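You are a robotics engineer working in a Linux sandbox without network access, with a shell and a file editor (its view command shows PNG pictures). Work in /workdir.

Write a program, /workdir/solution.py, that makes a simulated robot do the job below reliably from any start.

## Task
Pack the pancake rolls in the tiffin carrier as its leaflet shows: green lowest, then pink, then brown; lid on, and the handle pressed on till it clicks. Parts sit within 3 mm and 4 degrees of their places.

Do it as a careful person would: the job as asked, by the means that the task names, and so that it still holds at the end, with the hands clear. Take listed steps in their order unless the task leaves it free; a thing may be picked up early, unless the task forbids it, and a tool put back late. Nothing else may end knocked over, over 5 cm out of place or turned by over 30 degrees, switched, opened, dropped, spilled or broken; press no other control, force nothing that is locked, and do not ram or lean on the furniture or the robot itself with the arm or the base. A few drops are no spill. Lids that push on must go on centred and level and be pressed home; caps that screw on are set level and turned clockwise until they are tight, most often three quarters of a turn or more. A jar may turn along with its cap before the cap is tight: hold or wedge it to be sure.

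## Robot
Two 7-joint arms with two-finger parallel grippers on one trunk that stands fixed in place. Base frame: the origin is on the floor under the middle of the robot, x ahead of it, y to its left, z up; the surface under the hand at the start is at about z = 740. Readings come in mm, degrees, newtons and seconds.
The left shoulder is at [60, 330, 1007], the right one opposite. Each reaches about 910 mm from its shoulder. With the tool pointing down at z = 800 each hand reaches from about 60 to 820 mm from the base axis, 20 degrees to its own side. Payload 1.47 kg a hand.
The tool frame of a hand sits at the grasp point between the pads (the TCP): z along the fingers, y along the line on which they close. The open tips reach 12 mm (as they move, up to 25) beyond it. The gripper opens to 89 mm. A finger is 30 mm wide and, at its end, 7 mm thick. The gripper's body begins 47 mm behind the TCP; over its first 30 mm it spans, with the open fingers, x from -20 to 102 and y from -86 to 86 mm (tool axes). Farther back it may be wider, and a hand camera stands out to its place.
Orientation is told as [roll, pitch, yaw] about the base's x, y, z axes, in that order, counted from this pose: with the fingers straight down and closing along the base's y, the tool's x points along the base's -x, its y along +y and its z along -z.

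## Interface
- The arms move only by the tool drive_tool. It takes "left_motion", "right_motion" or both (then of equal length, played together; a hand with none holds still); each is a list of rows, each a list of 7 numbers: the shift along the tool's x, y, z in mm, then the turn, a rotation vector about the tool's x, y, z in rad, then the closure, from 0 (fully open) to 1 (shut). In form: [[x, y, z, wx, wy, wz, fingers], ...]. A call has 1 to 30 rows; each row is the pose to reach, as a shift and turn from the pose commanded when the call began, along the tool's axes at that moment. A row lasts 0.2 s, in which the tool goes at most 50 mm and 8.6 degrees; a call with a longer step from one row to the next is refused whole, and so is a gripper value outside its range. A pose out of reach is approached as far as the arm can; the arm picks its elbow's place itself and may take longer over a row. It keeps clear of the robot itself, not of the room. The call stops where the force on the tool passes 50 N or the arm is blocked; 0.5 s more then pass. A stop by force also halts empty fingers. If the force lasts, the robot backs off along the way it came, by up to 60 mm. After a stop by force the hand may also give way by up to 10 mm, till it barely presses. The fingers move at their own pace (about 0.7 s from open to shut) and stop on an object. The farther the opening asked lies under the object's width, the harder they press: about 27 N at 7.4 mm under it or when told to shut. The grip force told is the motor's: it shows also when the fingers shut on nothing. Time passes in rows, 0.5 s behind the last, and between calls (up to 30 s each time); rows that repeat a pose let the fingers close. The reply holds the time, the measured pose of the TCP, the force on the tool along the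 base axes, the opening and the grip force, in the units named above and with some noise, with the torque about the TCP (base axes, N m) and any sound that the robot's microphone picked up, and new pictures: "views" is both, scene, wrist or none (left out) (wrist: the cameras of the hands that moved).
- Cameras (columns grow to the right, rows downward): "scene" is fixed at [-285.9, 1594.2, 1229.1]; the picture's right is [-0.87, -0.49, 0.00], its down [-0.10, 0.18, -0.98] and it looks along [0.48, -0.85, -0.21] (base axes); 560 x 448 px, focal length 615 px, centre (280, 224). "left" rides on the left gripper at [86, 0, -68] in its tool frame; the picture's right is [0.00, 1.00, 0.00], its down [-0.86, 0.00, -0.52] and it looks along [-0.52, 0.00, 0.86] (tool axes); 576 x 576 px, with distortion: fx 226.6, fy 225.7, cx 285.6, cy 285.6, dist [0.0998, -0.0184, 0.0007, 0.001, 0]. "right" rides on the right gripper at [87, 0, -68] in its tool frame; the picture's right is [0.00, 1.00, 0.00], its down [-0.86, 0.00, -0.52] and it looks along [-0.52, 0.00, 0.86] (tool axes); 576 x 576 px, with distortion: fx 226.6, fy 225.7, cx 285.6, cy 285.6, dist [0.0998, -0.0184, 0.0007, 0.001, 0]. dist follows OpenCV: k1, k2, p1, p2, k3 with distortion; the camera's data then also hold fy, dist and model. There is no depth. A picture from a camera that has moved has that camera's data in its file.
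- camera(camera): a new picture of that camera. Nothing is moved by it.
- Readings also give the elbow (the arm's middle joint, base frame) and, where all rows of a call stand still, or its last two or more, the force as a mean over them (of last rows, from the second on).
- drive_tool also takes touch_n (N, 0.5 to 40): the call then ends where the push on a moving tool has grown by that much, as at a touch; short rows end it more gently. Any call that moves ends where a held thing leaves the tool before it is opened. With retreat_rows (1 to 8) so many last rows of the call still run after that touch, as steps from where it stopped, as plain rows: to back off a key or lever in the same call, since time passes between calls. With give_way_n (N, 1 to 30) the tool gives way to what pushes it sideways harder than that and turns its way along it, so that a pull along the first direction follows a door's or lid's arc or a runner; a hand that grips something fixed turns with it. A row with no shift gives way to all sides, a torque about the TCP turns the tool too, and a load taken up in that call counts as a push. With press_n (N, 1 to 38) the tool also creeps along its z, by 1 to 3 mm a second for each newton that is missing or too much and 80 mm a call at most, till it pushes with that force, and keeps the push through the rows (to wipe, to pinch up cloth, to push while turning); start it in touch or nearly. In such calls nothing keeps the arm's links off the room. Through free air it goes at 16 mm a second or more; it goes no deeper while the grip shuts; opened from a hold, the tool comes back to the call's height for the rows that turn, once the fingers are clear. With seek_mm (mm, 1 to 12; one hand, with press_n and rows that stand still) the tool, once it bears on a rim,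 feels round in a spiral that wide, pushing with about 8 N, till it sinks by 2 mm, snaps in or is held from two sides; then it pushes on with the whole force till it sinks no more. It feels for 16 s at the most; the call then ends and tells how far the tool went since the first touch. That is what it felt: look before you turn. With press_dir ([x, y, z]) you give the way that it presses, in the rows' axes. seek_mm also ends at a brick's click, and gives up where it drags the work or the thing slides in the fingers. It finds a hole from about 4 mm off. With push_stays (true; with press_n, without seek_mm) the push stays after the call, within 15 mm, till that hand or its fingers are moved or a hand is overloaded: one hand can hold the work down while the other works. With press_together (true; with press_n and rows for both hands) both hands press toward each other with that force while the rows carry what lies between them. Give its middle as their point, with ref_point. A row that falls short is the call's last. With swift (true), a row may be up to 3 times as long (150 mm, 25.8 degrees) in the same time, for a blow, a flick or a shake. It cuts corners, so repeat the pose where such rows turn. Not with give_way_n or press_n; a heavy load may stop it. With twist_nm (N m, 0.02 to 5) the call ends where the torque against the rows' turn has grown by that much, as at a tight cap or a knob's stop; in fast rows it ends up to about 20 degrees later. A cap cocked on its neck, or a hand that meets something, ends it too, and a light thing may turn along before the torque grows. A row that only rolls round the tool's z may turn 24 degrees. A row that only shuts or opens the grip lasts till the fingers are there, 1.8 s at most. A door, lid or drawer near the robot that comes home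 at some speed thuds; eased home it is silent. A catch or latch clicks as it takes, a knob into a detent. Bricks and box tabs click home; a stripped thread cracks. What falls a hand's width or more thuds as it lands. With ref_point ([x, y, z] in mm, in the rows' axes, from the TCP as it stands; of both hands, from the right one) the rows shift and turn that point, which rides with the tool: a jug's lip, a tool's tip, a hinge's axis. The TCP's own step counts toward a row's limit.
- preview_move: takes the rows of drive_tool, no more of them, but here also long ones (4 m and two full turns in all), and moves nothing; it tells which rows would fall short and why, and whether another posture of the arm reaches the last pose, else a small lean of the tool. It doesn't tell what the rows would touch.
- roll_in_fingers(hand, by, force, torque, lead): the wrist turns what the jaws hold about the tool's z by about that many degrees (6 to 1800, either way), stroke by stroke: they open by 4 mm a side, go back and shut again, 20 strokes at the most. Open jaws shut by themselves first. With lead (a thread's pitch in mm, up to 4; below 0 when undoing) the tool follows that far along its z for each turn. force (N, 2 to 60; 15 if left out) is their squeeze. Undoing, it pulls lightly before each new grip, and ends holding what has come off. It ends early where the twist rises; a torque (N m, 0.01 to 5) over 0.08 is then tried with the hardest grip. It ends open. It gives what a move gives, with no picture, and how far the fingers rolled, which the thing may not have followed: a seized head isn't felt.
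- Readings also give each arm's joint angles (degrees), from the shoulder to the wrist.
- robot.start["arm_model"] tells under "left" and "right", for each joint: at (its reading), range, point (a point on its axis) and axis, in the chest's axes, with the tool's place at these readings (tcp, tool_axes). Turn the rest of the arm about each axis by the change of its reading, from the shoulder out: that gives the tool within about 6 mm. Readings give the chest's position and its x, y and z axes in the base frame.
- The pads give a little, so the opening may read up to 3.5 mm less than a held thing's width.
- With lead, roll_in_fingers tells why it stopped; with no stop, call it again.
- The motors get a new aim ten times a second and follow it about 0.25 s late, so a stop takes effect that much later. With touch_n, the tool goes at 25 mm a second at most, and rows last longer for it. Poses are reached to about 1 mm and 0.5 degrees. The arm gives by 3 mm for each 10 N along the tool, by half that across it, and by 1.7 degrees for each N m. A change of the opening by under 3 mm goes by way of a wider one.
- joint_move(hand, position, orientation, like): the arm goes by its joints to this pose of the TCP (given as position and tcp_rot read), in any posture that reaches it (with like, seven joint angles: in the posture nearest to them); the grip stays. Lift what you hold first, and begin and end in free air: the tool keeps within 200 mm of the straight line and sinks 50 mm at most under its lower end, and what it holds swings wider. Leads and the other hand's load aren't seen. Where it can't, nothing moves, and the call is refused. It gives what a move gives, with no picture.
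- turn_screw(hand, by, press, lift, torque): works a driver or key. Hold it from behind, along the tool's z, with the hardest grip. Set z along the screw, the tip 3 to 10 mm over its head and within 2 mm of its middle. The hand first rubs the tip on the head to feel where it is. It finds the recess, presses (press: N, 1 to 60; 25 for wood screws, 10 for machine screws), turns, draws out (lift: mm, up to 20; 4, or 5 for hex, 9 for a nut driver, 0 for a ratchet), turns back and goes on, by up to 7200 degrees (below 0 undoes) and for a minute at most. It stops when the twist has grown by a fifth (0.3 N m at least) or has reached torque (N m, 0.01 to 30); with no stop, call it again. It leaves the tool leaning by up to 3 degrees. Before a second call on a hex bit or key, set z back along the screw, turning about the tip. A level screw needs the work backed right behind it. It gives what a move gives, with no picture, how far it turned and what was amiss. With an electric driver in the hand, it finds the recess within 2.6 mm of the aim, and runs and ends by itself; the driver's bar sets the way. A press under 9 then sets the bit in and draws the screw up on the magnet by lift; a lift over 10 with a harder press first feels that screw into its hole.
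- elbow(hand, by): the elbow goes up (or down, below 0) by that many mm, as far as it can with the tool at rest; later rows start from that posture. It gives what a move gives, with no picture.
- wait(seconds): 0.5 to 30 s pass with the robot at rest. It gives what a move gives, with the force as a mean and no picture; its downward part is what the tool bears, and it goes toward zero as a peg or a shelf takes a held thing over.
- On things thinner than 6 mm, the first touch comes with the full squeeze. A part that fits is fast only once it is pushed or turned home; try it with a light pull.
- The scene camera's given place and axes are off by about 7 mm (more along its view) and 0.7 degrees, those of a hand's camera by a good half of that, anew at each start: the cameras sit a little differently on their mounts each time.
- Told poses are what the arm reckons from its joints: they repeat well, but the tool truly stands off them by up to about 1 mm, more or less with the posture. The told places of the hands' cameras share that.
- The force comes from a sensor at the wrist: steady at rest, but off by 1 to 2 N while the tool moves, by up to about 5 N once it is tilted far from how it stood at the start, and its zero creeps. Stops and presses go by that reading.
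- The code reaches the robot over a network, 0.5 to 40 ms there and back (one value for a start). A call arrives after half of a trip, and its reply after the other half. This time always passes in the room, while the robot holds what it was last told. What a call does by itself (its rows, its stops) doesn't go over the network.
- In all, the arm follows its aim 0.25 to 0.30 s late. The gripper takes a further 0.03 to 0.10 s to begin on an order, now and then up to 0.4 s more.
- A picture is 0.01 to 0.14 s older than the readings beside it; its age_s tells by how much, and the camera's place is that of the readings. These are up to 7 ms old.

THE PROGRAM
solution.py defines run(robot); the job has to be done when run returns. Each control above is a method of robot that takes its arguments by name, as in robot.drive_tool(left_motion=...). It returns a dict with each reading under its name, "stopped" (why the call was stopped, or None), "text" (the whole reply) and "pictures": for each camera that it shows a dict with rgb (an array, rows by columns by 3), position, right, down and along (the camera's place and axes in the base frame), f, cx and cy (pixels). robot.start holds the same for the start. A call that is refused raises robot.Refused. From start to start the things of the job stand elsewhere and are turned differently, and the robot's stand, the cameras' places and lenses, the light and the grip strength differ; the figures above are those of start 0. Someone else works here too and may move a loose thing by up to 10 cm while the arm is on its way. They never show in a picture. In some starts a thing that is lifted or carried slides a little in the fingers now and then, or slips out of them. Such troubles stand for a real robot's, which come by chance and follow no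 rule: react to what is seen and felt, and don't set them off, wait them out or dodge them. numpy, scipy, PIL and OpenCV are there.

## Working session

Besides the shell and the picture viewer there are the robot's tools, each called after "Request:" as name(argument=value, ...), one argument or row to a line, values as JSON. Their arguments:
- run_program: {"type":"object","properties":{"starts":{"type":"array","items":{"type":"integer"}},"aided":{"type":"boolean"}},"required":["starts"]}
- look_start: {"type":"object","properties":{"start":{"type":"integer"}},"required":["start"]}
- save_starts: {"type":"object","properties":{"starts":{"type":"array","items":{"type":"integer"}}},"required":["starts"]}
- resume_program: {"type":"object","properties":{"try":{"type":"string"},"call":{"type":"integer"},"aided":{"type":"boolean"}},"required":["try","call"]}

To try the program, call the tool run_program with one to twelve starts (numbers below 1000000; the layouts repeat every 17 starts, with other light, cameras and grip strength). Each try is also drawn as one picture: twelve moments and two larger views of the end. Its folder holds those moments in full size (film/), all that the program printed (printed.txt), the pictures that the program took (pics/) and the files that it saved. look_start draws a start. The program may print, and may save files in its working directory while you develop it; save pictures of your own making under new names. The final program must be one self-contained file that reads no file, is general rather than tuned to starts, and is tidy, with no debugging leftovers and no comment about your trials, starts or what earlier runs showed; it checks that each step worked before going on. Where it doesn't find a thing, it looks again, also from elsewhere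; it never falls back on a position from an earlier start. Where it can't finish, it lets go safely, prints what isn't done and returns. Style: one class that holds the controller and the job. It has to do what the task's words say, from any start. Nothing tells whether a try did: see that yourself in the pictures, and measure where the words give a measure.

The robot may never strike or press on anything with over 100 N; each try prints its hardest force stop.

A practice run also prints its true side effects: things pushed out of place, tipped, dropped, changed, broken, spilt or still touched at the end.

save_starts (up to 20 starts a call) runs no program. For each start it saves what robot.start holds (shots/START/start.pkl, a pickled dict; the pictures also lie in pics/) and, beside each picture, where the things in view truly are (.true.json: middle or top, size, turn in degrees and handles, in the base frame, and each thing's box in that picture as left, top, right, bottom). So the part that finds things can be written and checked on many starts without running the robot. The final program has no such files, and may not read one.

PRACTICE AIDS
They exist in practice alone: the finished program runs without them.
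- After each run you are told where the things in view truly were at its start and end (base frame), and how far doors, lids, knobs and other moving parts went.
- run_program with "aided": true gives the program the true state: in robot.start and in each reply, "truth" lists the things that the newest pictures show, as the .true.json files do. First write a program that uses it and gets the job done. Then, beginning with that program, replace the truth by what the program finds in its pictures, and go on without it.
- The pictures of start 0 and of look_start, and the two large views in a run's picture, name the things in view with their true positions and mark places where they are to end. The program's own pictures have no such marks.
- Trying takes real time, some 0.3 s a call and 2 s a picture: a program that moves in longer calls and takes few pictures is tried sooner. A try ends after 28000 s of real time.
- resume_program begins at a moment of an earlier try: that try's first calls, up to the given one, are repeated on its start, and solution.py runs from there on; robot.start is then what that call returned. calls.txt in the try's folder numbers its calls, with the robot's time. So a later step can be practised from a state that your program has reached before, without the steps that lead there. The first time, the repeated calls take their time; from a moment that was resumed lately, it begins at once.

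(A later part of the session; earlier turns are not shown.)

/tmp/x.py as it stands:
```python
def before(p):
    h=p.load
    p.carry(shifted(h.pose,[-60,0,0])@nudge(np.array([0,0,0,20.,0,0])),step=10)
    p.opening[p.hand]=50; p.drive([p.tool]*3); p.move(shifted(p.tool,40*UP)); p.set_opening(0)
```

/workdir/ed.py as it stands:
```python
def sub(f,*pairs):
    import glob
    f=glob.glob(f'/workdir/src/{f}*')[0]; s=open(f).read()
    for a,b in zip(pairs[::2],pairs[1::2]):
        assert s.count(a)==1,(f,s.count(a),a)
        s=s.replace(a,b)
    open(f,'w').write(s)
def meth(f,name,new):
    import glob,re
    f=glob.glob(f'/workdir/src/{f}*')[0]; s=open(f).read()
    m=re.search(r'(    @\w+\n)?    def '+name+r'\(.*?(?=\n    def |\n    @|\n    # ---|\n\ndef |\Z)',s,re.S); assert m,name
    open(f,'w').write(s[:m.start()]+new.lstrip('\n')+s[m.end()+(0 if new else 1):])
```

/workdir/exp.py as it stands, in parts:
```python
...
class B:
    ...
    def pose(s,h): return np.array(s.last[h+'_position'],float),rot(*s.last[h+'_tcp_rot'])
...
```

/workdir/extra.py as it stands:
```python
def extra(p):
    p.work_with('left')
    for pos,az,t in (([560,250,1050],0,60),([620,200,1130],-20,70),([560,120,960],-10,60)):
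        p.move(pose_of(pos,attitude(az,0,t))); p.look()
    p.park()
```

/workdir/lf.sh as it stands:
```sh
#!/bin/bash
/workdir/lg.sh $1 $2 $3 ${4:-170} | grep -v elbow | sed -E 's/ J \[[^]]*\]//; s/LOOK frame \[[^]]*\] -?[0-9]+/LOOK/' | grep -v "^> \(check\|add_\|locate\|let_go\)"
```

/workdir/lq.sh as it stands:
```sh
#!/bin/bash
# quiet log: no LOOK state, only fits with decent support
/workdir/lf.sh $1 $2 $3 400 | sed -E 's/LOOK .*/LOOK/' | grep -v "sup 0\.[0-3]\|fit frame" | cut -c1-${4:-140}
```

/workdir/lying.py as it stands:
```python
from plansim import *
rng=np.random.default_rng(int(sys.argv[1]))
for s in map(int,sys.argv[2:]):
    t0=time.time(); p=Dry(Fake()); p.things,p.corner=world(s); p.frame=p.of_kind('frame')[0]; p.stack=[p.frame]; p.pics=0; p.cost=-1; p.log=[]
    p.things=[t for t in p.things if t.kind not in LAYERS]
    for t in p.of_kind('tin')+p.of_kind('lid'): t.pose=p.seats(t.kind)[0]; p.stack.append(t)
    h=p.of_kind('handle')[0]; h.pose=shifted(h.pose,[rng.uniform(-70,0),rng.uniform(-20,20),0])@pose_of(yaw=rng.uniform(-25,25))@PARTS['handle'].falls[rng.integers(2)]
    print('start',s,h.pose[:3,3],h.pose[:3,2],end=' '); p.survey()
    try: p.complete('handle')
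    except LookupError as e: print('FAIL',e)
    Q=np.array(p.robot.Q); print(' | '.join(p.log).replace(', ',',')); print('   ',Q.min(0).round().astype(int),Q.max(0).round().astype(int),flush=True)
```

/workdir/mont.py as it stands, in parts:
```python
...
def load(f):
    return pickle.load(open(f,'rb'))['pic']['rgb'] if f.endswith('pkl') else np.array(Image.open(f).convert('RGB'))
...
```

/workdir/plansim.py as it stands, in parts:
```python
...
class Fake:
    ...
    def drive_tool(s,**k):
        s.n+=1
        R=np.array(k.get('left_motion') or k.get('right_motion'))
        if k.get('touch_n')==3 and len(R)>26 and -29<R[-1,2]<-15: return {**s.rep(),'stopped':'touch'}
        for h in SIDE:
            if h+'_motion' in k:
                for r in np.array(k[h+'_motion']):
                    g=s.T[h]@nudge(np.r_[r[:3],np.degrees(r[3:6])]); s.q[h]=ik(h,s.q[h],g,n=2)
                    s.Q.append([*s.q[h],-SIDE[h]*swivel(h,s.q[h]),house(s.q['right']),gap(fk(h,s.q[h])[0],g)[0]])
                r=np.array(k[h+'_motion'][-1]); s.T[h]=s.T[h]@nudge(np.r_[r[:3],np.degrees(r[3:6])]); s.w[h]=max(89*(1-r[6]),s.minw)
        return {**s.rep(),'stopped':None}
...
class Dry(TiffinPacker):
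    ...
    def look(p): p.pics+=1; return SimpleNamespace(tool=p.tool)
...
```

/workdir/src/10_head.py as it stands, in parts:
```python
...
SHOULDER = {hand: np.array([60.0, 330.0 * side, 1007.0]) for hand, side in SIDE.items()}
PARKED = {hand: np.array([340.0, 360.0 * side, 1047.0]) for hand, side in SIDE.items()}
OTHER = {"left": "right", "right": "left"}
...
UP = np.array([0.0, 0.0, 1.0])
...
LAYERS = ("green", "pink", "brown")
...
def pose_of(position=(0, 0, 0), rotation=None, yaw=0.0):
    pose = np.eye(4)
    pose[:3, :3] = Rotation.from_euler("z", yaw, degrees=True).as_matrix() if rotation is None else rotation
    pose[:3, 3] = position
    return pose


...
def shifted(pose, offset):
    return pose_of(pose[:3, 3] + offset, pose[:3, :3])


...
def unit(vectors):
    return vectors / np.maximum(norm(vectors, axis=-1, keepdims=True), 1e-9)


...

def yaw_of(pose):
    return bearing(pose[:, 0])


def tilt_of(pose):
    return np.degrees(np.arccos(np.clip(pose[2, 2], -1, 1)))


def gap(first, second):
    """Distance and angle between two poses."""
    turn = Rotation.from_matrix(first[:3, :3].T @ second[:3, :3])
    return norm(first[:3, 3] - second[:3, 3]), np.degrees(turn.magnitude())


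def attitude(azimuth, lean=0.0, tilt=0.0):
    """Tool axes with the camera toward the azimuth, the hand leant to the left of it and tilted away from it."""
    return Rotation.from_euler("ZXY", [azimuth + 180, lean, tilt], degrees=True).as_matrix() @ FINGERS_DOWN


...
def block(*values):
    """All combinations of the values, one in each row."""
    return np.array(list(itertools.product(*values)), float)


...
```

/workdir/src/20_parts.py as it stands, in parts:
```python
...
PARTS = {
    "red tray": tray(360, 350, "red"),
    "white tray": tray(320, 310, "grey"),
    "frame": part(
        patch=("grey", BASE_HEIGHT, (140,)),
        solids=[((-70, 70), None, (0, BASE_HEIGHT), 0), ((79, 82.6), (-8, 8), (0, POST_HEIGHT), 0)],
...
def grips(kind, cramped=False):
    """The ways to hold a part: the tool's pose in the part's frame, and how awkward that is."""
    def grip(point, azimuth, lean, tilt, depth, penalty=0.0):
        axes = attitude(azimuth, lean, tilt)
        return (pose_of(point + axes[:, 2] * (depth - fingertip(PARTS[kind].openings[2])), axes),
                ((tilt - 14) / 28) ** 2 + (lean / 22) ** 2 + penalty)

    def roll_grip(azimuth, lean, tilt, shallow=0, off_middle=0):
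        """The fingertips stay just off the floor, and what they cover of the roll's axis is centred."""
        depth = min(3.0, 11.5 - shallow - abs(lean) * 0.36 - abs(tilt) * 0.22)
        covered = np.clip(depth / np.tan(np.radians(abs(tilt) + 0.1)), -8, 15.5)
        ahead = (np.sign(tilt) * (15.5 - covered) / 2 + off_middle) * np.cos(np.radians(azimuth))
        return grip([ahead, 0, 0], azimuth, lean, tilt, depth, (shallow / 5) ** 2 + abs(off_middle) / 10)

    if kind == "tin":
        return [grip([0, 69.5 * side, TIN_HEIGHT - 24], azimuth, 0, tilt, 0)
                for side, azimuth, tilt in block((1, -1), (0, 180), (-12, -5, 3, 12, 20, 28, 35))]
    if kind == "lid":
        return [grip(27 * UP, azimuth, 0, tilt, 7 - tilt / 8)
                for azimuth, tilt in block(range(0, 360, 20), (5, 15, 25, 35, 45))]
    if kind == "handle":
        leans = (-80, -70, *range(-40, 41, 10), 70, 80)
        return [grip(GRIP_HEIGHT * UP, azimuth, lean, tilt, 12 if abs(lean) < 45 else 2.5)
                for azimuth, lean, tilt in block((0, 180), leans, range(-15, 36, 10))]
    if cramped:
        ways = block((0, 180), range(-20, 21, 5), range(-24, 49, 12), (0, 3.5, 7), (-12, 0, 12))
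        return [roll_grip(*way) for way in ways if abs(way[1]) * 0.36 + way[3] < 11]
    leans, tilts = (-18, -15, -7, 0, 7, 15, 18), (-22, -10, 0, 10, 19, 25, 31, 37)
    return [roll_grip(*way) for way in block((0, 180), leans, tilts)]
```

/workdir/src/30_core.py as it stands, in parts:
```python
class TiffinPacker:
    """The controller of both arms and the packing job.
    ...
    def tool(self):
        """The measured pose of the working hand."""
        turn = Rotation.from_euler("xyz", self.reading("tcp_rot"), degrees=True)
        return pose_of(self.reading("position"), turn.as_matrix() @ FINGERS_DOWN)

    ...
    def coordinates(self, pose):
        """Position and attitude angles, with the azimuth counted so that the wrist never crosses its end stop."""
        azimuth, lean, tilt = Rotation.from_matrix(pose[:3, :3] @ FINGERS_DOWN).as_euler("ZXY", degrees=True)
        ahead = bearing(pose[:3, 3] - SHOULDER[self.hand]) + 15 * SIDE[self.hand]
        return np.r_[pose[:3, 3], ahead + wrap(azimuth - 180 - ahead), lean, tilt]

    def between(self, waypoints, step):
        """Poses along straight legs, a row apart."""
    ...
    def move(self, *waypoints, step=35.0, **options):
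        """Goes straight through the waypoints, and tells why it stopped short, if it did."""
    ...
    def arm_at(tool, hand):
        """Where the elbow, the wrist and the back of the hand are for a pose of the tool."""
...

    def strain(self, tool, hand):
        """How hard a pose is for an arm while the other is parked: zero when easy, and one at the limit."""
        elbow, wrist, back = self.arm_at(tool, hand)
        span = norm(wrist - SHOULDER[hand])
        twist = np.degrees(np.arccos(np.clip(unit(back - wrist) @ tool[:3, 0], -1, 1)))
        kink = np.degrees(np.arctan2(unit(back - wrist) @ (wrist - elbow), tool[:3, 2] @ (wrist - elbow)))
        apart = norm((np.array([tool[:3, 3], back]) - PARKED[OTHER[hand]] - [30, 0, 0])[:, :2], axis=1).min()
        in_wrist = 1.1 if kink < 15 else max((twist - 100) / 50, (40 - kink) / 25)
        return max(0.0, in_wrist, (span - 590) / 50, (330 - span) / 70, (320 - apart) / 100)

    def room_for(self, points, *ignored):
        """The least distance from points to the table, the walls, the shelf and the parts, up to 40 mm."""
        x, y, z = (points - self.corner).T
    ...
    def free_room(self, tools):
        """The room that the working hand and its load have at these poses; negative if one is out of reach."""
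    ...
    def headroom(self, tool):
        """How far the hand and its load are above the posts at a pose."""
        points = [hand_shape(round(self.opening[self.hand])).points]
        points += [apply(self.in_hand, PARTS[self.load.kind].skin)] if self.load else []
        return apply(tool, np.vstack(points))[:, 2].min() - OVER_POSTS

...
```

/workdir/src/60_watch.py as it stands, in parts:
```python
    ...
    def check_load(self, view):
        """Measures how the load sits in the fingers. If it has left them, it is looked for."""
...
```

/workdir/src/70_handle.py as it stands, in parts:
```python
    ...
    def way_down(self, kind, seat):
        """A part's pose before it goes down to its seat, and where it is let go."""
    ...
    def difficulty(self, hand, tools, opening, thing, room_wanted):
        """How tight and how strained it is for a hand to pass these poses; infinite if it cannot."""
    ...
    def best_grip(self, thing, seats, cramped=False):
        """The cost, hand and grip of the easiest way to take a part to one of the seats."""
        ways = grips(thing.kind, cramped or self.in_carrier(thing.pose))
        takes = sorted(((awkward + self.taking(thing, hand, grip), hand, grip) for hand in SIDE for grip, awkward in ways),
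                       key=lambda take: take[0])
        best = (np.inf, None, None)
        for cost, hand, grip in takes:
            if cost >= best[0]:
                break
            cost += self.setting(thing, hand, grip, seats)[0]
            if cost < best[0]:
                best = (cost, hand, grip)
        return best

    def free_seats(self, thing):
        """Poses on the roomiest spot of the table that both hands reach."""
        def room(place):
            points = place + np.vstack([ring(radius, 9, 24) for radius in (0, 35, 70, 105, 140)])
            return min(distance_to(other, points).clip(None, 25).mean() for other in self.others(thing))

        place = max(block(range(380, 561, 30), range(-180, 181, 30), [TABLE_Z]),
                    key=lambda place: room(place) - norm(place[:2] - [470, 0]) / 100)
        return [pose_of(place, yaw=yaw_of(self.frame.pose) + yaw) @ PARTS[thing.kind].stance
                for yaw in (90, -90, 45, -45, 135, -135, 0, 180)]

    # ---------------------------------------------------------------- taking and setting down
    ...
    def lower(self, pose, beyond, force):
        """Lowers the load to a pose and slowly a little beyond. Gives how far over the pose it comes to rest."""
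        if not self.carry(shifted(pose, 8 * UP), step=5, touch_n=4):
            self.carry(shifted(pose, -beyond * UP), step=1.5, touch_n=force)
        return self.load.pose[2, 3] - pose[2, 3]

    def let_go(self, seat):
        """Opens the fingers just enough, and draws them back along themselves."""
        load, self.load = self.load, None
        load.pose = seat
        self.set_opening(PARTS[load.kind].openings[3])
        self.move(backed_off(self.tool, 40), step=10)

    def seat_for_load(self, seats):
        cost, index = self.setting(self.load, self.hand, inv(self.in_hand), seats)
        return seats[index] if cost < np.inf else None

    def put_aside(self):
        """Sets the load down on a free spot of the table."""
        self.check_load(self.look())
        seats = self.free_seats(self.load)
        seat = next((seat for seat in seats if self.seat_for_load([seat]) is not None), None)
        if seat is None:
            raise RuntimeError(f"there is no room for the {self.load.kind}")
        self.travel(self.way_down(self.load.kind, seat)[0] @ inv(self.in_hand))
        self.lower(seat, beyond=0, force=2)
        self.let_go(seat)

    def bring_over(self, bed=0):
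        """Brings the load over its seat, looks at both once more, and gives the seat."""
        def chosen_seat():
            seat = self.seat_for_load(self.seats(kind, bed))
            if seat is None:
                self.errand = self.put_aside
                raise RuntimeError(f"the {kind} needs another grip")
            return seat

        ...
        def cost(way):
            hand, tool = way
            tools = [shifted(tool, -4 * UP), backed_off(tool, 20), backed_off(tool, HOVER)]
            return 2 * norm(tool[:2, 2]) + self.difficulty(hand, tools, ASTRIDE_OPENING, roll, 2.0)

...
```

```bash
cd /workdir && export OMP_NUM_THREADS=1 OPENBLAS_NUM_THREADS=1; pkill -f lying.py; python - <<'EOF'
from ed import *
sub('20','leans = (-80, -70, *range(-40, 41, 10), 70, 80)','leans = (-110, -95, -80, *range(-40, 41, 10), 80, 95, 110)')
sub('30','''        return max(0.0, in_wrist, (span - 590) / 50, (330 - span) / 70, (320 - apart) / 100)
''','''        upturned = (105 - tilt_of(tool)) / 10
        return max(0.0, in_wrist, upturned, (span - 590) / 50, (330 - span) / 70, (320 - apart) / 100)
''')
sub('70','''        return [pose_of(place, yaw=yaw_of(self.frame.pose) + yaw) @ PARTS[thing.kind].stance
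                for yaw in (90, -90, 45, -45, 135, -135, 0, 180)]
''','''        stances = [PARTS[thing.kind].stance] + [fall for fall in PARTS[thing.kind].falls if tilt_of(fall) > 45]
        return [pose_of(place, yaw=yaw_of(self.frame.pose) + yaw) @ stance
                for stance in stances for yaw in (90, -90, 45, -45, 135, -135, 0, 180)]
''')
s=open('plansim.py').read(); s=s.replace("-29<R[-1,2]<-15","27<norm(R[-1,:3])<29"); open('plansim.py','w').write(s)
EOF
(timeout 550 python lying.py 0 0 1 2 3 4 5 6 7 8  | uniq -c > /tmp/l1.txt) & (timeout 550 python lying.py 1 9 10 11 12 13 14 15 16 | uniq -c > /tmp/l2.txt); wait; cat /tmp/l1.txt /tmp/l2.txt
```

```text
      1 start 0 [ 702.59 -229.21  757.  ] [-0.92  0.39 -0.05] ha/r [-113,-13,5] 14.1
      1     [  59   15 -149   75    4   -4 -429   15 -429    0] [ 170   52  -51  147  386   90  113   53 -240    5]
      1 start 1 [705.93 -91.49 757.  ] [-0.96 -0.28 -0.05] ha/l [-74,-13,15] 14.1
      1     [  66   24 -150   68    3  -43  -66   25 -395    0] [ 144   62  -43  144   75   89  112   51 -249    1]
      1 start 2 [ 709.06 -218.26  757.  ] [-0.93 -0.37 -0.05] ha/r [-68,-13,5] 13.9
      1     [  40   15 -147   34   23  -80 -197   15 -401    0] [ 141   66  -21  136  198   91   50   53 -117    0]
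      1 start 3 [ 665.19 -212.7   757.  ] [-0.8   0.59 -0.05] ha/r [54,13,15] 13.9
      1     [  61   12 -147   57   11   15  -84   13 -395    0] [ 143   50  -44  136  134   91   42   51 -246    0]
      1 start 4 [ 759.08 -182.97  757.  ] [-0.95 -0.31 -0.05] ha/r [-72,-13,5] 14.1
      1     [  41   17 -408  -43   20  -98 -744  -12 -395    0] [1328  313   31  136  211   89   65  147 -102  180]
      1 start 5 [ 671.98 -100.09  757.  ] [ 0.2  -0.98 -0.05] ha/r [11,-13,5] 14.3
      1     [-2057  -467  -147 -1692 -2934 -1358 -3854  -170  -666     0] [ 129 2103 6379 2183  396   89    3  162 -137 1432]
      1 start 6 [ 264.7  -253.18  753.  ] [ 0.77 -0.64 -0.05] ha/r [-130,13,15] 14.4
      1     [ 101   21 -154   87   -3   16  -51   15 -480    0] [ 203   51  -82  157  131   92  113   50 -272    0]
      1 start 7 [741.86 -57.11 753.  ] [ 0.79  0.62 -0.05] ha/r [-52,-17,5] inf | ha/l [1,13,-5] 14.8
      1     [  38   10 -153   38   19  -41 -128   11 -395    0] [ 151   76  -39  146   79   89   63   50 -198   20]
      1 start 8 [ 705.99 -213.98  757.  ] [ 0.99  0.16 -0.05] ha/r [-81,-17,15] inf | ha/l [6,13,-5] 14.4
      1     [  47    3 -151   49  -96   -6 -104    3 -395    0] [ 149   64  -49  149   79   94   83   54 -200    3]
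      1 start 9 [ 695.83 -152.98  757.  ] [ 0.93 -0.35 -0.05] ha/r [69,2,5] inf | ha/r [71,13,5] 14.1
      1     [  28   18 -147   53    5   22  -75   16 -395    0] [ 143   64  -27  136  130   89  141   50 -170    0]
      1 start 10 [ 714.83 -339.07  753.  ] [ 1.    0.06 -0.05] ha/r [-87,-2,15] inf | ha/l [4,13,-5] 14.5
      1     [  20 -138 -154  -21    2 -290 -393 -153 -395    0] [ 175   84   18  338  286   89   82  103 -199 1054]
      1 start 11 [703.64 -60.02 753.  ] [ 0.76 -0.65 -0.05] ha/r [49,17,15] inf | ha/r [0,-13,5] 14.1
      1     [  37   16 -147    5   13  -98 -226 -158 -397    0] [ 153   68  -23  140  273   92   37   97 -161   78]
      1 start 12 [ 697.67 -218.81  757.  ] [ 0.97  0.25 -0.05] ha/r [104,2,5] inf | ha/l [0,13,-5] 14.5
      1     [  23   12 -147   52   22  -71 -207   12 -395    0] [ 137   65  -30  146  209   92   20   50 -185    1]
      1 start 13 [610.22 -76.86 753.  ] [-0.04 -1.   -0.05] ha/l [-2,17,5] inf | ha/r [40,-13,-5] 14.3
      1     [  48   14 -163   57  -76   25  -89   15 -471    0] [ 205   61  -40  154   62   99   69   50 -251    0]
      1 start 14 [ 672.24 -229.51  757.  ] [-0.97 -0.22 -0.05] ha/r [-77,-13,5] 14.2
      1     [  66   15 -147   62   23   -6 -386   16 -404    0] [ 148   64  -55  136  385   91   62   64 -165   27]
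      1 start 15 [ 704.63 -183.59  753.  ] [ 0.9   0.44 -0.05] ha/r [-64,-2,15] inf | ha/l [1,13,-5] 14.3
      1     [  35   14 -158   33 -101   -9 -104   15 -395    0] [ 144   72  -41  137   71   89   73   56 -201    1]
      1 start 16 [ 758.74 -218.35  757.  ] [ 0.98 -0.19 -0.05] ha/r [79,17,15] inf | ha/l [88,-13,15] 13.9
      1     [  26   16 -149   55  -14   24 -107   16 -395    0] [ 141   65  -36  137  113  102  108   51 -215    0]
```

```bash
cd /workdir && export OMP_NUM_THREADS=1 OPENBLAS_NUM_THREADS=1; python - <<'EOF'
from ed import *
meth('30','strain','''
    def strain(self, tool, hand):
        """How hard a pose is for an arm while the other is parked: zero when easy, and one at the limit."""
        elbow, wrist, back = self.arm_at(tool, hand)
        span, forearm = norm(wrist - SHOULDER[hand]), wrist - elbow
        twist = angle_between(back - wrist, tool[:3, 0])
        kink = np.degrees(np.arctan2(unit(back - wrist) @ forearm, tool[:3, 2] @ forearm))
        roll = angle_between(np.cross(forearm, tool[:3, 2]), np.cross(forearm, -UP))
        apart = norm((np.array([tool[:3, 3], back]) - PARKED[OTHER[hand]] - [30, 0, 0])[:, :2], axis=1).min()
        return max(0.0, (span - 590) / 50, (330 - span) / 70, (twist - 100) / 50, (40 - kink) / 25, (roll - 80) / 30,
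                   (105 - tilt_of(tool)) / 10, (320 - apart) / 100)
''')
sub('10','''def yaw_of(pose):''','''def angle_between(first, second):
    return np.degrees(np.arccos(np.clip(unit(first) @ unit(second), -1, 1)))


def yaw_of(pose):''','return np.degrees(np.arccos(np.clip(pose[2, 2], -1, 1)))','return angle_between(pose[:3, 2], UP)')
EOF
(timeout 550 python lying.py 0 0 1 2 3 4 5 6 7 8  | uniq -c > /tmp/l1.txt) & (timeout 550 python lying.py 1 9 10 11 12 13 14 15 16 | uniq -c > /tmp/l2.txt); wait; cat /tmp/l1.txt /tmp/l2.txt | sed 's/^ *1 //' | tr -s ' '
```

```text
start 0 [ 702.59 -229.21 757. ] [-0.92 0.39 -0.05] ha/r [-113,-13,-15] 15.2
 [ 60 15 -147 76 -68 18 -90 16 -401 0] [ 160 51 -54 141 75 90 90 51 -197 1]
start 1 [705.93 -91.49 757. ] [-0.96 -0.28 -0.05] Once more: the hand has no clear way.
 14 Once more: the hand has no clear way.
FAIL too many attempts went wrong
ha/r [-74,-13,15] inf
 [ 68 24 -147 87 23 37 -34 31 -395 0] [ 128 54 -51 136 49 89 87 50 -219 0]
start 2 [ 709.06 -218.26 757. ] [-0.93 -0.37 -0.05] ha/r [-68,-13,-5] 15.0
 [ 53 15 -147 58 -80 8 -84 16 -395 0] [ 130 55 -53 136 69 91 45 52 -168 0]
start 3 [ 665.19 -212.7 757. ] [-0.8 0.59 -0.05] ha/r [54,13,15] 13.9
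 [ 61 12 -147 57 11 15 -84 13 -395 0] [ 143 50 -44 136 134 91 42 51 -246 0]
start 4 [ 759.08 -182.97 757. ] [-0.95 -0.31 -0.05] Once more: the hand has no clear way.
 14 Once more: the hand has no clear way.
FAIL too many attempts went wrong
ha/r [-72,-13,15] inf
 [ 53 24 -147 85 23 35 -34 31 -395 0] [ 128 54 -46 136 50 89 75 50 -229 0]
start 5 [ 671.98 -100.09 757. ] [ 0.2 -0.98 -0.05] Once more: the hand has no clear way.
 14 Once more: the hand has no clear way.
FAIL too many attempts went wrong
ha/r [11,-13,15] inf
 [ 53 24 -147 91 23 52 -42 31 -395 0] [ 129 54 -53 136 74 89 -10 47 -251 0]
start 6 [ 264.7 -253.18 753. ] [ 0.77 -0.64 -0.05] ha/r [-130,13,15] 14.4
 [ 101 21 -154 87 -3 16 -51 15 -480 0] [ 203 51 -82 157 131 92 113 50 -272 0]
start 7 [741.86 -57.11 753. ] [ 0.79 0.62 -0.05] ha/r [-52,-17,5] inf | ha/l [1,13,-5] inf | ha/l [-44,0,5] 0.2
 [ 29 10 -153 38 -44 38 -89 11 -395 0] [ 151 76 -39 146 75 92 63 50 -198 0]
start 8 [ 705.99 -213.98 757. ] [ 0.99 0.16 -0.05] ha/r [-81,-17,15] inf | ha/l [6,13,-15] 15.6
 [ 47 15 -151 49 -78 8 -101 16 -395 0] [ 149 64 -49 139 79 94 83 51 -200 0]
start 9 [ 695.83 -152.98 757. ] [ 0.93 -0.35 -0.05] ha/r [69,2,5] inf | ha/r [71,13,5] 14.1
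 [ 28 18 -147 53 5 22 -75 16 -395 0] [ 143 64 -27 136 130 89 141 50 -170 0]
start 10 [ 714.83 -339.07 753. ] [ 1. 0.06 -0.05] Once more: the hand has no clear way.
 12 Once more: the hand has no clear way.
FAIL too many attempts went wrong
ha/r [-87,-2,15] inf | ha/l [4,13,-5] inf
 [ 24 18 -154 50 2 28 -34 16 -395 0] [ 137 71 -44 139 69 89 82 50 -199 0]
start 11 [703.64 -60.02 753. ] [ 0.76 -0.65 -0.05] ha/r [49,17,15] inf | ha/r [0,-13,-15] 15.6
 [ 48 14 -147 57 -70 16 -85 15 -395 0] [ 137 58 -36 136 64 92 37 50 -159 0]
start 12 [ 697.67 -218.81 757. ] [ 0.97 0.25 -0.05] Once more: the hand has no clear way.
 12 Once more: the hand has no clear way.
FAIL too many attempts went wrong
ha/r [104,2,5] inf | ha/l [0,13,-5] inf
 [ 23 12 -147 52 22 40 -159 12 -395 0] [ 137 65 -30 146 73 92 20 50 -185 0]
start 13 [610.22 -76.86 753. ] [-0.04 -1. -0.05] ha/l [-2,17,5] inf | ha/l [40,-13,25] 14.7
 [ 25 15 -158 28 -13 14 -118 16 -395 0] [ 148 75 -32 137 93 145 76 51 -272 3]
start 14 [ 672.24 -229.51 757. ] [-0.97 -0.22 -0.05] ha/r [-77,-13,-15] 15.3
 [ 52 14 -147 62 -73 13 -92 15 -395 0] [ 128 55 -50 136 73 91 49 51 -167 0]
start 15 [ 704.63 -183.59 753. ] [ 0.9 0.44 -0.05] ha/r [-64,-2,15] inf | ha/l [1,13,-15] 15.5
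 [ 35 15 -158 33 -80 5 -95 15 -395 0] [ 144 72 -41 137 60 90 73 52 -201 1]
start 16 [ 758.74 -218.35 757. ] [ 0.98 -0.19 -0.05] ha/r [79,17,15] inf | ha/l [88,-13,15] 13.9
 [ 26 16 -149 55 -14 24 -107 16 -395 0] [ 141 65 -36 137 113 102 108 51 -215 0]
```

```bash
cd /workdir && export OMP_NUM_THREADS=1 OPENBLAS_NUM_THREADS=1; python - <<'EOF'
from ed import *
meth('30','travel','''
    def arches(self, start, goal):
        """Ways over the posts, the shortest first. In the later ones the hand points straight down while it turns."""
        def raised(pose, extra, pull):
            inward = unit((SHOULDER[self.hand] - pose[:3, 3]) * [1, 1, 0])
            return shifted(pose, max(extra - self.headroom(pose), 0) * UP + pull * inward)

        def plumb(pose):
            return pose_of(pose[:3, 3], attitude(self.coordinates(pose)[3]))

        for outset, arrival in (([start], [goal]), ([start, plumb(start)], [plumb(goal), goal])):
            for extra, first, second in sorted(block((0, 40), (0, 40, 80), (0, 40, 80)), key=sum):
                yield ([raised(pose, extra, first) for pose in outset]
                       + [raised(pose, extra, second) for pose in arrival])

    def travel(self, goal):
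        """Goes to a pose by an arch over the posts, wherever they may stand by now, and feels its way down."""
        start, best, most = self.tool, None, -np.inf
        wanted = min(15.0, self.free_room([start]) - 2, self.free_room([goal]) - 2)
        for arch in self.arches(start, goal):
            room = self.free_room(self.between([start, *arch, goal], 25) + [goal])
            if room > most + 1:
                best, most = arch, room
            if room >= wanted:
                break
        if most < min(wanted, 1.0):
            raise RuntimeError("the hand has no clear way")
        if self.headroom(goal) > -5:
            stopped = self.move(*best, goal)
        else:
            stopped = self.move(*best) or self.move(goal, step=25, touch_n=3)
        if stopped or gap(self.tool, goal)[0] > 8:
            raise RuntimeError("the hand was stopped on its way")
''')
EOF
(timeout 570 python lying.py 0 0 1 2 3 4 5  | uniq -c > /tmp/l1.txt) & (timeout 570 python lying.py 1 9 10 11 12  | uniq -c > /tmp/l2.txt); wait; cat /tmp/l1.txt /tmp/l2.txt | sed 's/^ *1 //' | tr -s ' '; python resume.py 016_start14 423 /tmp/x.py
```

```text
start 0 [ 702.59 -229.21 757. ] [-0.92 0.39 -0.05] ha/r [-113,-13,-15] 15.2
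 [ 60 15 -147 76 -68 18 -90 16 -401 0] [ 160 51 -54 141 75 90 90 51 -197 1]
start 1 [705.93 -91.49 757. ] [-0.96 -0.28 -0.05] Once more: the hand has no clear way.
 14 Once more: the hand has no clear way.
FAIL too many attempts went wrong
ha/r [-74,-13,15] inf
 [ 68 24 -147 87 23 37 -34 31 -395 0] [ 128 54 -51 136 49 89 87 50 -219 0]
start 2 [ 709.06 -218.26 757. ] [-0.93 -0.37 -0.05] ha/r [-68,-13,-5] 15.0
 [ 53 15 -147 58 -80 8 -84 16 -395 0] [ 130 55 -53 136 69 91 45 52 -168 0]
start 3 [ 665.19 -212.7 757. ] [-0.8 0.59 -0.05] ha/r [54,13,15] 13.9
 [ 61 12 -147 57 11 15 -84 13 -395 0] [ 143 50 -44 136 134 91 42 51 -246 0]
start 4 [ 759.08 -182.97 757. ] [-0.95 -0.31 -0.05] Once more: the hand has no clear way.
 14 Once more: the hand has no clear way.
FAIL too many attempts went wrong
ha/r [-72,-13,15] inf
 [ 53 24 -147 85 23 35 -34 31 -395 0] [ 128 54 -46 136 50 89 75 50 -229 0]
start 5 [ 671.98 -100.09 757. ] [ 0.2 -0.98 -0.05] Once more: the hand has no clear way.
 14 Once more: the hand has no clear way.
FAIL too many attempts went wrong
ha/r [11,-13,15] inf
 [ 53 24 -147 91 23 52 -42 31 -395 0] [ 129 54 -53 136 74 89 -10 47 -251 0]
start 9 [ 695.83 -152.98 757. ] [ 0.93 -0.35 -0.05] ha/r [69,2,5] inf | ha/r [71,13,5] 14.1
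 [ 28 18 -147 53 5 22 -75 16 -395 0] [ 143 64 -27 136 130 89 141 50 -170 0]
start 10 [ 714.83 -339.07 753. ] [ 1. 0.06 -0.05] Once more: the hand has no clear way.
 12 Once more: the hand has no clear way.
FAIL too many attempts went wrong
ha/r [-87,-2,15] inf | ha/l [4,13,-5] inf
 [ 24 18 -154 50 2 28 -34 16 -395 0] [ 137 71 -44 139 69 89 82 50 -199 0]
start 11 [703.64 -60.02 753. ] [ 0.76 -0.65 -0.05] ha/r [49,17,15] inf | ha/r [0,-13,-15] 15.6
 [ 48 14 -147 57 -70 16 -85 15 -395 0] [ 137 58 -36 136 64 92 37 50 -159 0]
start 12 [ 697.67 -218.81 757. ] [ 0.97 0.25 -0.05] Once more: the hand has no clear way.
 12 Once more: the hand has no clear way.
FAIL too many attempts went wrong
ha/r [104,2,5] inf | ha/l [0,13,-5] inf
 [ 23 12 -147 52 22 40 -159 12 -395 0] [ 137 65 -30 146 73 92 20 50 -185 0]
```

Request:
resume_program(
  try="016_start14",
  call=423,
  aided=true,
)

```text
start 14: the program ran to its end; ended at 856 s after 62 calls; force stops 0; side effects: none; picture: runs/029_start14/film.png
truly, at the start (base frame, mm): carrier frame middle [595.0, 41.0, 830.0], turned -90.0 degrees; enamel tin middle [543.0, 280.0, 766.0], turned -135.0 degrees; green pancake roll middle [364.0, -66.0, 752.0], turned 170.0 degrees; green pancake roll middle [444.0, -255.0, 752.0], turned 93.0 degrees; green pancake roll middle [625.0, -191.0, 756.0], turned 1.0 degrees; enamel tin middle [543.0, 460.0, 766.0], turned -135.0 degrees; pink pancake roll middle [525.0, -206.0, 756.0], turned 40.0 degrees; pink pancake roll middle [517.0, -293.0, 756.0], turned -77.0 degrees; pink pancake roll middle [435.0, 55.0, 752.0], turned -55.0 degrees; enamel tin middle [717.0, 280.0, 766.0], turned -135.0 degrees; brown pancake roll middle [640.0, -125.0, 756.0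], turned 47.0 degrees; brown pancake roll middle [742.0, 85.0, 752.0], turned 137.0 degrees; brown pancake roll middle [617.0, -347.0, 756.0], turned 23.0 degrees; enamel lid middle [717.0, 460.0, 762.0], turned -90.0 degrees; carrier handle middle [728.0, -220.0, 778.0], turned -90.0 degrees; white parts tray middle [618.0, -220.0, 746.0], turned -90.0 degrees
truly, at the end (base frame, mm): carrier frame middle [596.0, 41.0, 830.0], turned -90.0 degrees; enamel tin middle [596.0, 42.0, 767.0], turned 92.0 degrees; enamel tin middle [597.0, 41.0, 812.0], turned 90.0 degrees; enamel tin middle [596.0, 42.0, 857.0], turned 90.0 degrees; enamel lid middle [596.0, 42.0, 891.0], turned -88.0 degrees; carrier handle middle [655.0, -150.0, 756.0], turned -84.0 degrees; red parts tray middle [630.0, 370.0, 746.0], turned -90.0 degrees; white parts tray middle [618.0, -220.0, 746.0], turned -90.0 degrees
Once more: the handle has left the hand.
Once more: something has been moved at the handle.
Once more: the hand has no clear way.
Once more: the hand has no clear way.
Once more: the hand has no clear way.
Once more: the hand has no clear way.
Once more: the hand has no clear way.
Once more: the hand has no clear way.
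Once more: the hand has no clear way.
Once more: the hand has no clear way.
Once more: the hand has no clear way.
Once more: the hand has no clear way.
Once more: the hand has no clear way.
Once more: the hand has no clear way.
Once more: the hand has no clear way.
Not done: handle (too many attempts went wrong).
```

```bash
cd /workdir && export OMP_NUM_THREADS=1 OPENBLAS_NUM_THREADS=1; ./lq.sh 029_start14 444 458 | grep -v fit; cat > /tmp/d.py <<'EOF'
import sys; sys.argv=['',0,0,1]
import plansim
T=plansim.TiffinPacker.travel
def travel(p,g):
    try: T(p,g)
    except RuntimeError:
        a=list(p.arches(p.tool,g))[18]
        for t in p.between([p.tool,*a,g],25)[::4]+[g]: print(p.coordinates(t),'%.2f %.1f'%(p.strain(t,p.hand),p.free_room([t])))
        raise SystemExit
plansim.Dry.travel=travel
exec(open('lying.py').read())
EOF
python - < /tmp/d.py
```

```text
 #444 LOOK
 #446 t802 r 4 [628.2 -62.6 967.3] [0 20.3 92.8] F [0.4 -0.3 0.7] w 41.9 0.0 
 #447 LOOK
!! pick_up RuntimeError('something has been moved at the handle')
 #448 t804 r 6 [560.7 68.2 1012.1] [0 0.1 93] F [0.4 -0.3 0.4] w 41.9 0.1 
 #449 LOOK
> move_aside handle 
> pick_up handle right [683.7 -157 775.2 96.3 -12.4 25.3]
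 #450 t809 r 11 [598.2 -30.6 993] [-4.6 9.6 161.6] F [0.4 -0.3 0.2] w 41.9 0.1 
 #452 t814 r 19 [659.5 -189.8 964] [-13.5 24.5 -89.2] F [0.4 -0.3 0.3] w 41.9 0.1 
 #454 t822 r 7 {3} [697.7 -181.1 828.4] [-13.8 25 -89.4] F [0.4 -0.4 0.4] w 41.9 0.0 
 #455 LOOK
 #456 t826 r 15 {3} [685.2 -156.3 777.2] [-13.5 23.9 -89.7] F [0.9 -0.2 1] w 42.4 0.0 ['TOUCH15']
 #457 t827 r 2 [685.1 -156.4 777] [-13.5 23.9 -89.7] F [0.5 -0.6 0.3] w 20.8 21.9 
 #458 t829 r 6 [684.3 -156.8 825.6] [-13.6 24.3 -89.4] F [0.5 -0.3 -0.5] w 20.8 21.6 
> put_aside 
start 0 [ 702.59 -229.21  757.  ] [-0.92  0.39 -0.05] ha/r [-113,-13,-15] 15.2
    [  60   15 -147   76  -68   18  -90   16 -401    0] [ 160   51  -54  141   75   90   90   51 -197    1]
start 1 [705.93 -91.49 757.  ] [-0.96 -0.28 -0.05] [ 643.48 -103.67  848.35  -73.67  -13.     15.  ] 0.00 40.0
[ 643.48 -103.67  940.58  -73.67  -13.     15.  ] 0.00 40.0
[ 643.48 -103.67  998.36  -73.67    0.      0.  ] 0.21 40.0
[612.91 -87.01 998.36 -44.53   0.     0.  ] 0.00 40.0
[582.33 -70.35 998.36 -15.39   0.     0.  ] 0.00 40.0
[551.76 -53.69 998.36  13.74   0.     0.  ] 0.00 27.6
[521.18 -37.04 998.36  42.88   0.     0.  ] 0.00 40.0
[490.6  -20.38 998.36  72.02   0.     0.  ] 0.00 40.0
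[460.03  -3.72 998.36 101.16   0.     0.  ] 0.00 40.0
[429.45  12.94 998.36 130.29   0.     0.  ] 0.07 40.0
[398.87  29.6  998.36 159.43   0.     0.  ] 0.58 40.0
[383.58  37.92 997.62 174.    14.55   2.73] 1.03 40.0
[383.58  37.92 996.15 174.    43.64   8.18] 1.57 -156.6
[383.58  37.92 994.67 174.    72.73  13.64] 1.10 40.0
[383.58  37.92 923.31 174.    80.    15.  ] 0.79 40.0
[383.58  37.92 852.31 174.    80.    15.  ] 0.61 40.0
```

```bash
cd /workdir && export OMP_NUM_THREADS=1 OPENBLAS_NUM_THREADS=1; python - <<'EOF'
from ed import *
meth('70','put_aside','''
    def put_aside(self):
        """Sets the load down on a free spot of the table, in the handiest pose to which there is a way."""
        self.check_load(self.look())
        seats, grip = self.free_seats(self.load), inv(self.in_hand)
        costs = [self.setting(self.load, self.hand, grip, seat) + rank / 6 for rank, seat in enumerate(seats)]
        for rank in np.argsort(costs)[:np.isfinite(costs).sum()]:
            with suppress(RuntimeError):
                self.travel(self.way_down(self.load.kind, seats[rank])[0] @ grip)
                self.lower(seats[rank], beyond=0 if self.load.kind in LAYERS else 3, force=2)
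                self.let_go(seats[rank])
                return
        raise RuntimeError(f"there is no room for the {self.load.kind}")
''')
meth('70','setting','''
    def setting(self, thing, hand, grip, seat):
        """The difficulty of setting a part on a seat."""
        above, down = (pose @ grip for pose in self.way_down(thing.kind, seat))
        tools = [down, shifted(down, (above - down)[:3, 3] / 3), above]
        return self.difficulty(hand, tools, np.mean(PARTS[thing.kind].openings[2:]), thing, 1.5)
''')
meth('70','seat_for_load','')
sub('70','cost += self.setting(thing, hand, grip, seats)[0]','cost += min(self.setting(thing, hand, grip, seat) for seat in seats)',
'''            seat = self.seat_for_load(self.seats(kind, bed))
            if seat is None:
''','''            cost = partial(self.setting, self.load, self.hand, inv(self.in_hand))
            seat = min(self.seats(kind, bed), key=cost)
            if cost(seat) == np.inf:
''')
sub('20','leans = (-110, -95, -80, *range(-40, 41, 10), 80, 95, 110)','leans = [*range(-40, 41, 10)] + [-110, -95, -80, 80, 95, 110] * cramped')
EOF
(timeout 570 python lying.py 0 0 1 2 3 4 5 6 7 | uniq -c > /tmp/l1.txt) & (timeout 570 python lying.py 1 9 10 11 12 13 14 | uniq -c > /tmp/l2.txt); wait; cat /tmp/l1.txt /tmp/l2.txt | sed 's/^ *1 //' | tr -s ' '; python resume.py 016_start14 423 /tmp/x.py
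```

```text
start 0 [ 702.59 -229.21 757. ] [-0.92 0.39 -0.05] 
start 9 [ 695.83 -152.98 757. ] [ 0.93 -0.35 -0.05] Traceback (most recent call last):
  File "/workdir/lying.py", line 9, in <module>
    try: p.complete('handle')
         ~~~~~~~~~~^^^^^^^^^^
  File "<string>", line 1419, in complete
  File "<string>", line 1372, in add_part
  File "<string>", line 1115, in best_grip
  File "<string>", line 360, in grips
TypeError: can't multiply sequence by non-int of type 'numpy.bool'
Traceback (most recent call last):
  File "/workdir/lying.py", line 9, in <module>
    try: p.complete('handle')
         ~~~~~~~~~~^^^^^^^^^^
  File "<string>", line 1419, in complete
  File "<string>", line 1372, in add_part
  File "<string>", line 1115, in best_grip
  File "<string>", line 360, in grips
TypeError: can't multiply sequence by non-int of type 'numpy.bool'
```

```bash
cd /workdir && export OMP_NUM_THREADS=1 OPENBLAS_NUM_THREADS=1; python - <<'EOF'
from ed import *
sub('20','leans = [*range(-40, 41, 10)] + [-110, -95, -80, 80, 95, 110] * cramped','leans = [*range(-40, 41, 10), *((-110, -95, -80, 80, 95, 110) if cramped else ())]')
EOF
(timeout 570 python lying.py 0 0 1 2 3 4 5 6 7 | uniq -c > /tmp/l1.txt) & (timeout 570 python lying.py 1 9 10 11 12 13 14 | uniq -c > /tmp/l2.txt); wait; cat /tmp/l1.txt /tmp/l2.txt | sed 's/^ *1 //' | tr -s ' '; python resume.py 016_start14 423 /tmp/x.py
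```

```text
start 0 [ 702.59 -229.21 757. ] [-0.92 0.39 -0.05] ha/r [67,13,5] inf | ha/l [4,0,15] 0.0
 [ 54 15 -157 88 8 31 -107 15 -406 0] [ 169 53 -50 153 112 120 49 50 -250 0]
start 1 [705.93 -91.49 757. ] [-0.96 -0.28 -0.05] ha/r [-74,-13,15] inf | ha/l [39,0,15] 0.0
 [ 39 17 -163 21 2 37 -121 -148 -395 0] [ 173 69 -38 143 87 148 131 50 -219 2]
start 2 [ 709.06 -218.26 757. ] [-0.93 -0.37 -0.05] ha/r [-68,-13,15] inf | ha/l [42,0,15] 0.0
 [ 59 14 -152 58 -44 28 -114 16 -395 0] [ 181 61 -47 143 56 91 70 50 -119 0]
start 3 [ 665.19 -212.7 757. ] [-0.8 0.59 -0.05] ha/r [54,13,5] inf | ha/l [37,0,15] 0.0
 [ 52 15 -151 57 5 33 -67 16 -395 0] [ 163 61 -44 144 102 123 63 50 -219 1]
start 4 [ 759.08 -182.97 757. ] [-0.95 -0.31 -0.05] ha/r [-72,-13,15] inf | ha/l [45,0,15] 0.0
 [ 42 17 -151 68 -48 35 -116 16 -395 0] [ 174 63 -35 143 60 92 75 50 -114 0]
start 5 [ 671.98 -100.09 757. ] [ 0.2 -0.98 -0.05] ha/r [11,-13,15] inf | ha/l [48,0,15] 0.0
 [ 53 18 -154 75 -50 40 -113 16 -395 0] [ 174 65 -42 143 74 93 74 51 -117 0]
start 6 [ 264.7 -253.18 753. ] [ 0.77 -0.64 -0.05] ha/r [-130,13,25] inf | ha/l [-138,0,5] 0.4
 [ 39 16 -158 98 6 52 -118 15 -450 0] [ 186 57 -50 145 92 126 118 51 -245 0]
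start 7 [741.86 -57.11 753. ] [ 0.79 0.62 -0.05] ha/r [-52,-17,5] inf | ha/l [1,13,-5] inf | ha/l [-44,0,5] 0.2
 [ 29 10 -153 38 -44 37 -89 11 -395 0] [ 151 76 -39 146 75 92 63 50 -197 0]
start 9 [ 695.83 -152.98 757. ] [ 0.93 -0.35 -0.05] ha/r [69,2,5] inf | ha/l [71,-13,15] inf | ha/l [-19,0,15] 0.0
 [ 28 15 -148 53 2 23 -75 16 -395 0] [ 166 64 -27 146 107 120 92 51 -204 0]
start 10 [ 714.83 -339.07 753. ] [ 1. 0.06 -0.05] ha/r [-87,-2,15] inf | ha/l [-41,-13,5] inf | ha/l [-41,-10,15] 0.6
 [ 24 12 -154 50 9 17 -139 13 -395 0] [ 158 71 -44 147 83 133 82 50 -220 1]
start 11 [703.64 -60.02 753. ] [ 0.76 -0.65 -0.05] ha/r [49,17,15] inf | ha/l [0,-13,15] inf | ha/l [-45,0,5] 0.1
 [ 40 15 -151 57 4 30 -88 15 -395 0] [ 180 59 -36 142 86 126 45 50 -184 0]
start 12 [ 697.67 -218.81 757. ] [ 0.97 0.25 -0.05] ha/r [104,2,5] inf | ha/l [0,-13,15] inf | ha/l [-45,0,5] 0.1
 [ 23 15 -151 52 4 34 -110 15 -395 0] [ 180 65 -30 142 86 126 45 50 -215 0]
start 13 [610.22 -76.86 753. ] [-0.04 -1. -0.05] ha/l [-2,17,5] inf | ha/r [40,-13,15] inf | ha/r [40,-13,35] inf | ha/r [40,-13,15] inf | ha/l [40,-13,25] inf | ha/l [-5,0,5] 0.1
 [ 58 13 -163 40 -3 15 -91 15 -414 0] [ 182 67 -40 146 144 104 76 51 -234 3]
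start 14 [ 672.24 -229.51 757. ] [-0.97 -0.22 -0.05] ha/r [-77,-13,15] inf | ha/l [45,0,15] 0.0
 [ 66 16 -151 62 -49 26 -94 15 -395 0] [ 180 59 -46 142 60 91 78 50 -124 0]
```

Request:
resume_program(
  try="016_start14",
  call=423,
  aided=true,
)

```text
start 14: the program ran to its end; ended at 913 s after 92 calls; force stops 0; side effects: none; picture: runs/030_start14/film.png
truly, at the start (base frame, mm): carrier frame middle [595.0, 41.0, 830.0], turned -90.0 degrees; enamel tin middle [543.0, 280.0, 766.0], turned -135.0 degrees; green pancake roll middle [364.0, -66.0, 752.0], turned 170.0 degrees; green pancake roll middle [444.0, -255.0, 752.0], turned 93.0 degrees; green pancake roll middle [625.0, -191.0, 756.0], turned 1.0 degrees; enamel tin middle [543.0, 460.0, 766.0], turned -135.0 degrees; pink pancake roll middle [525.0, -206.0, 756.0], turned 40.0 degrees; pink pancake roll middle [517.0, -293.0, 756.0], turned -77.0 degrees; pink pancake roll middle [435.0, 55.0, 752.0], turned -55.0 degrees; enamel tin middle [717.0, 280.0, 766.0], turned -135.0 degrees; brown pancake roll middle [640.0, -125.0, 756.0], turned 47.0 degrees; brown pancake roll middle [742.0, 85.0, 752.0], turned 137.0 degrees; brown pancake roll middle [617.0, -347.0, 756.0], turned 23.0 degrees; enamel lid middle [717.0, 460.0, 762.0], turned -90.0 degrees; carrier handle middle [728.0, -220.0, 778.0], turned -90.0 degrees; white parts tray middle [618.0, -220.0, 746.0], turned -90.0 degrees
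truly, at the end (base frame, mm): carrier frame middle [596.0, 41.0, 830.0], turned -90.0 degrees; enamel tin middle [596.0, 42.0, 767.0], turned 92.0 degrees; enamel tin middle [597.0, 41.0, 812.0], turned 90.0 degrees; enamel tin middle [596.0, 42.0, 857.0], turned 90.0 degrees; enamel lid middle [596.0, 42.0, 891.0], turned -88.0 degrees; carrier handle middle [596.0, 41.0, 936.0], turned 90.0 degrees; red parts tray middle [630.0, 370.0, 746.0], turned -90.0 degrees; white parts tray middle [618.0, -220.0, 746.0], turned -90.0 degrees
Once more: the handle has left the hand.
Once more: something has been moved at the handle.
The carrier is packed.
```

```bash
cd /workdir && cat src/*.py dev.py > solution.py && python -c "import ast;ast.parse(open('solution.py').read())"
```

```text
(no output)
```

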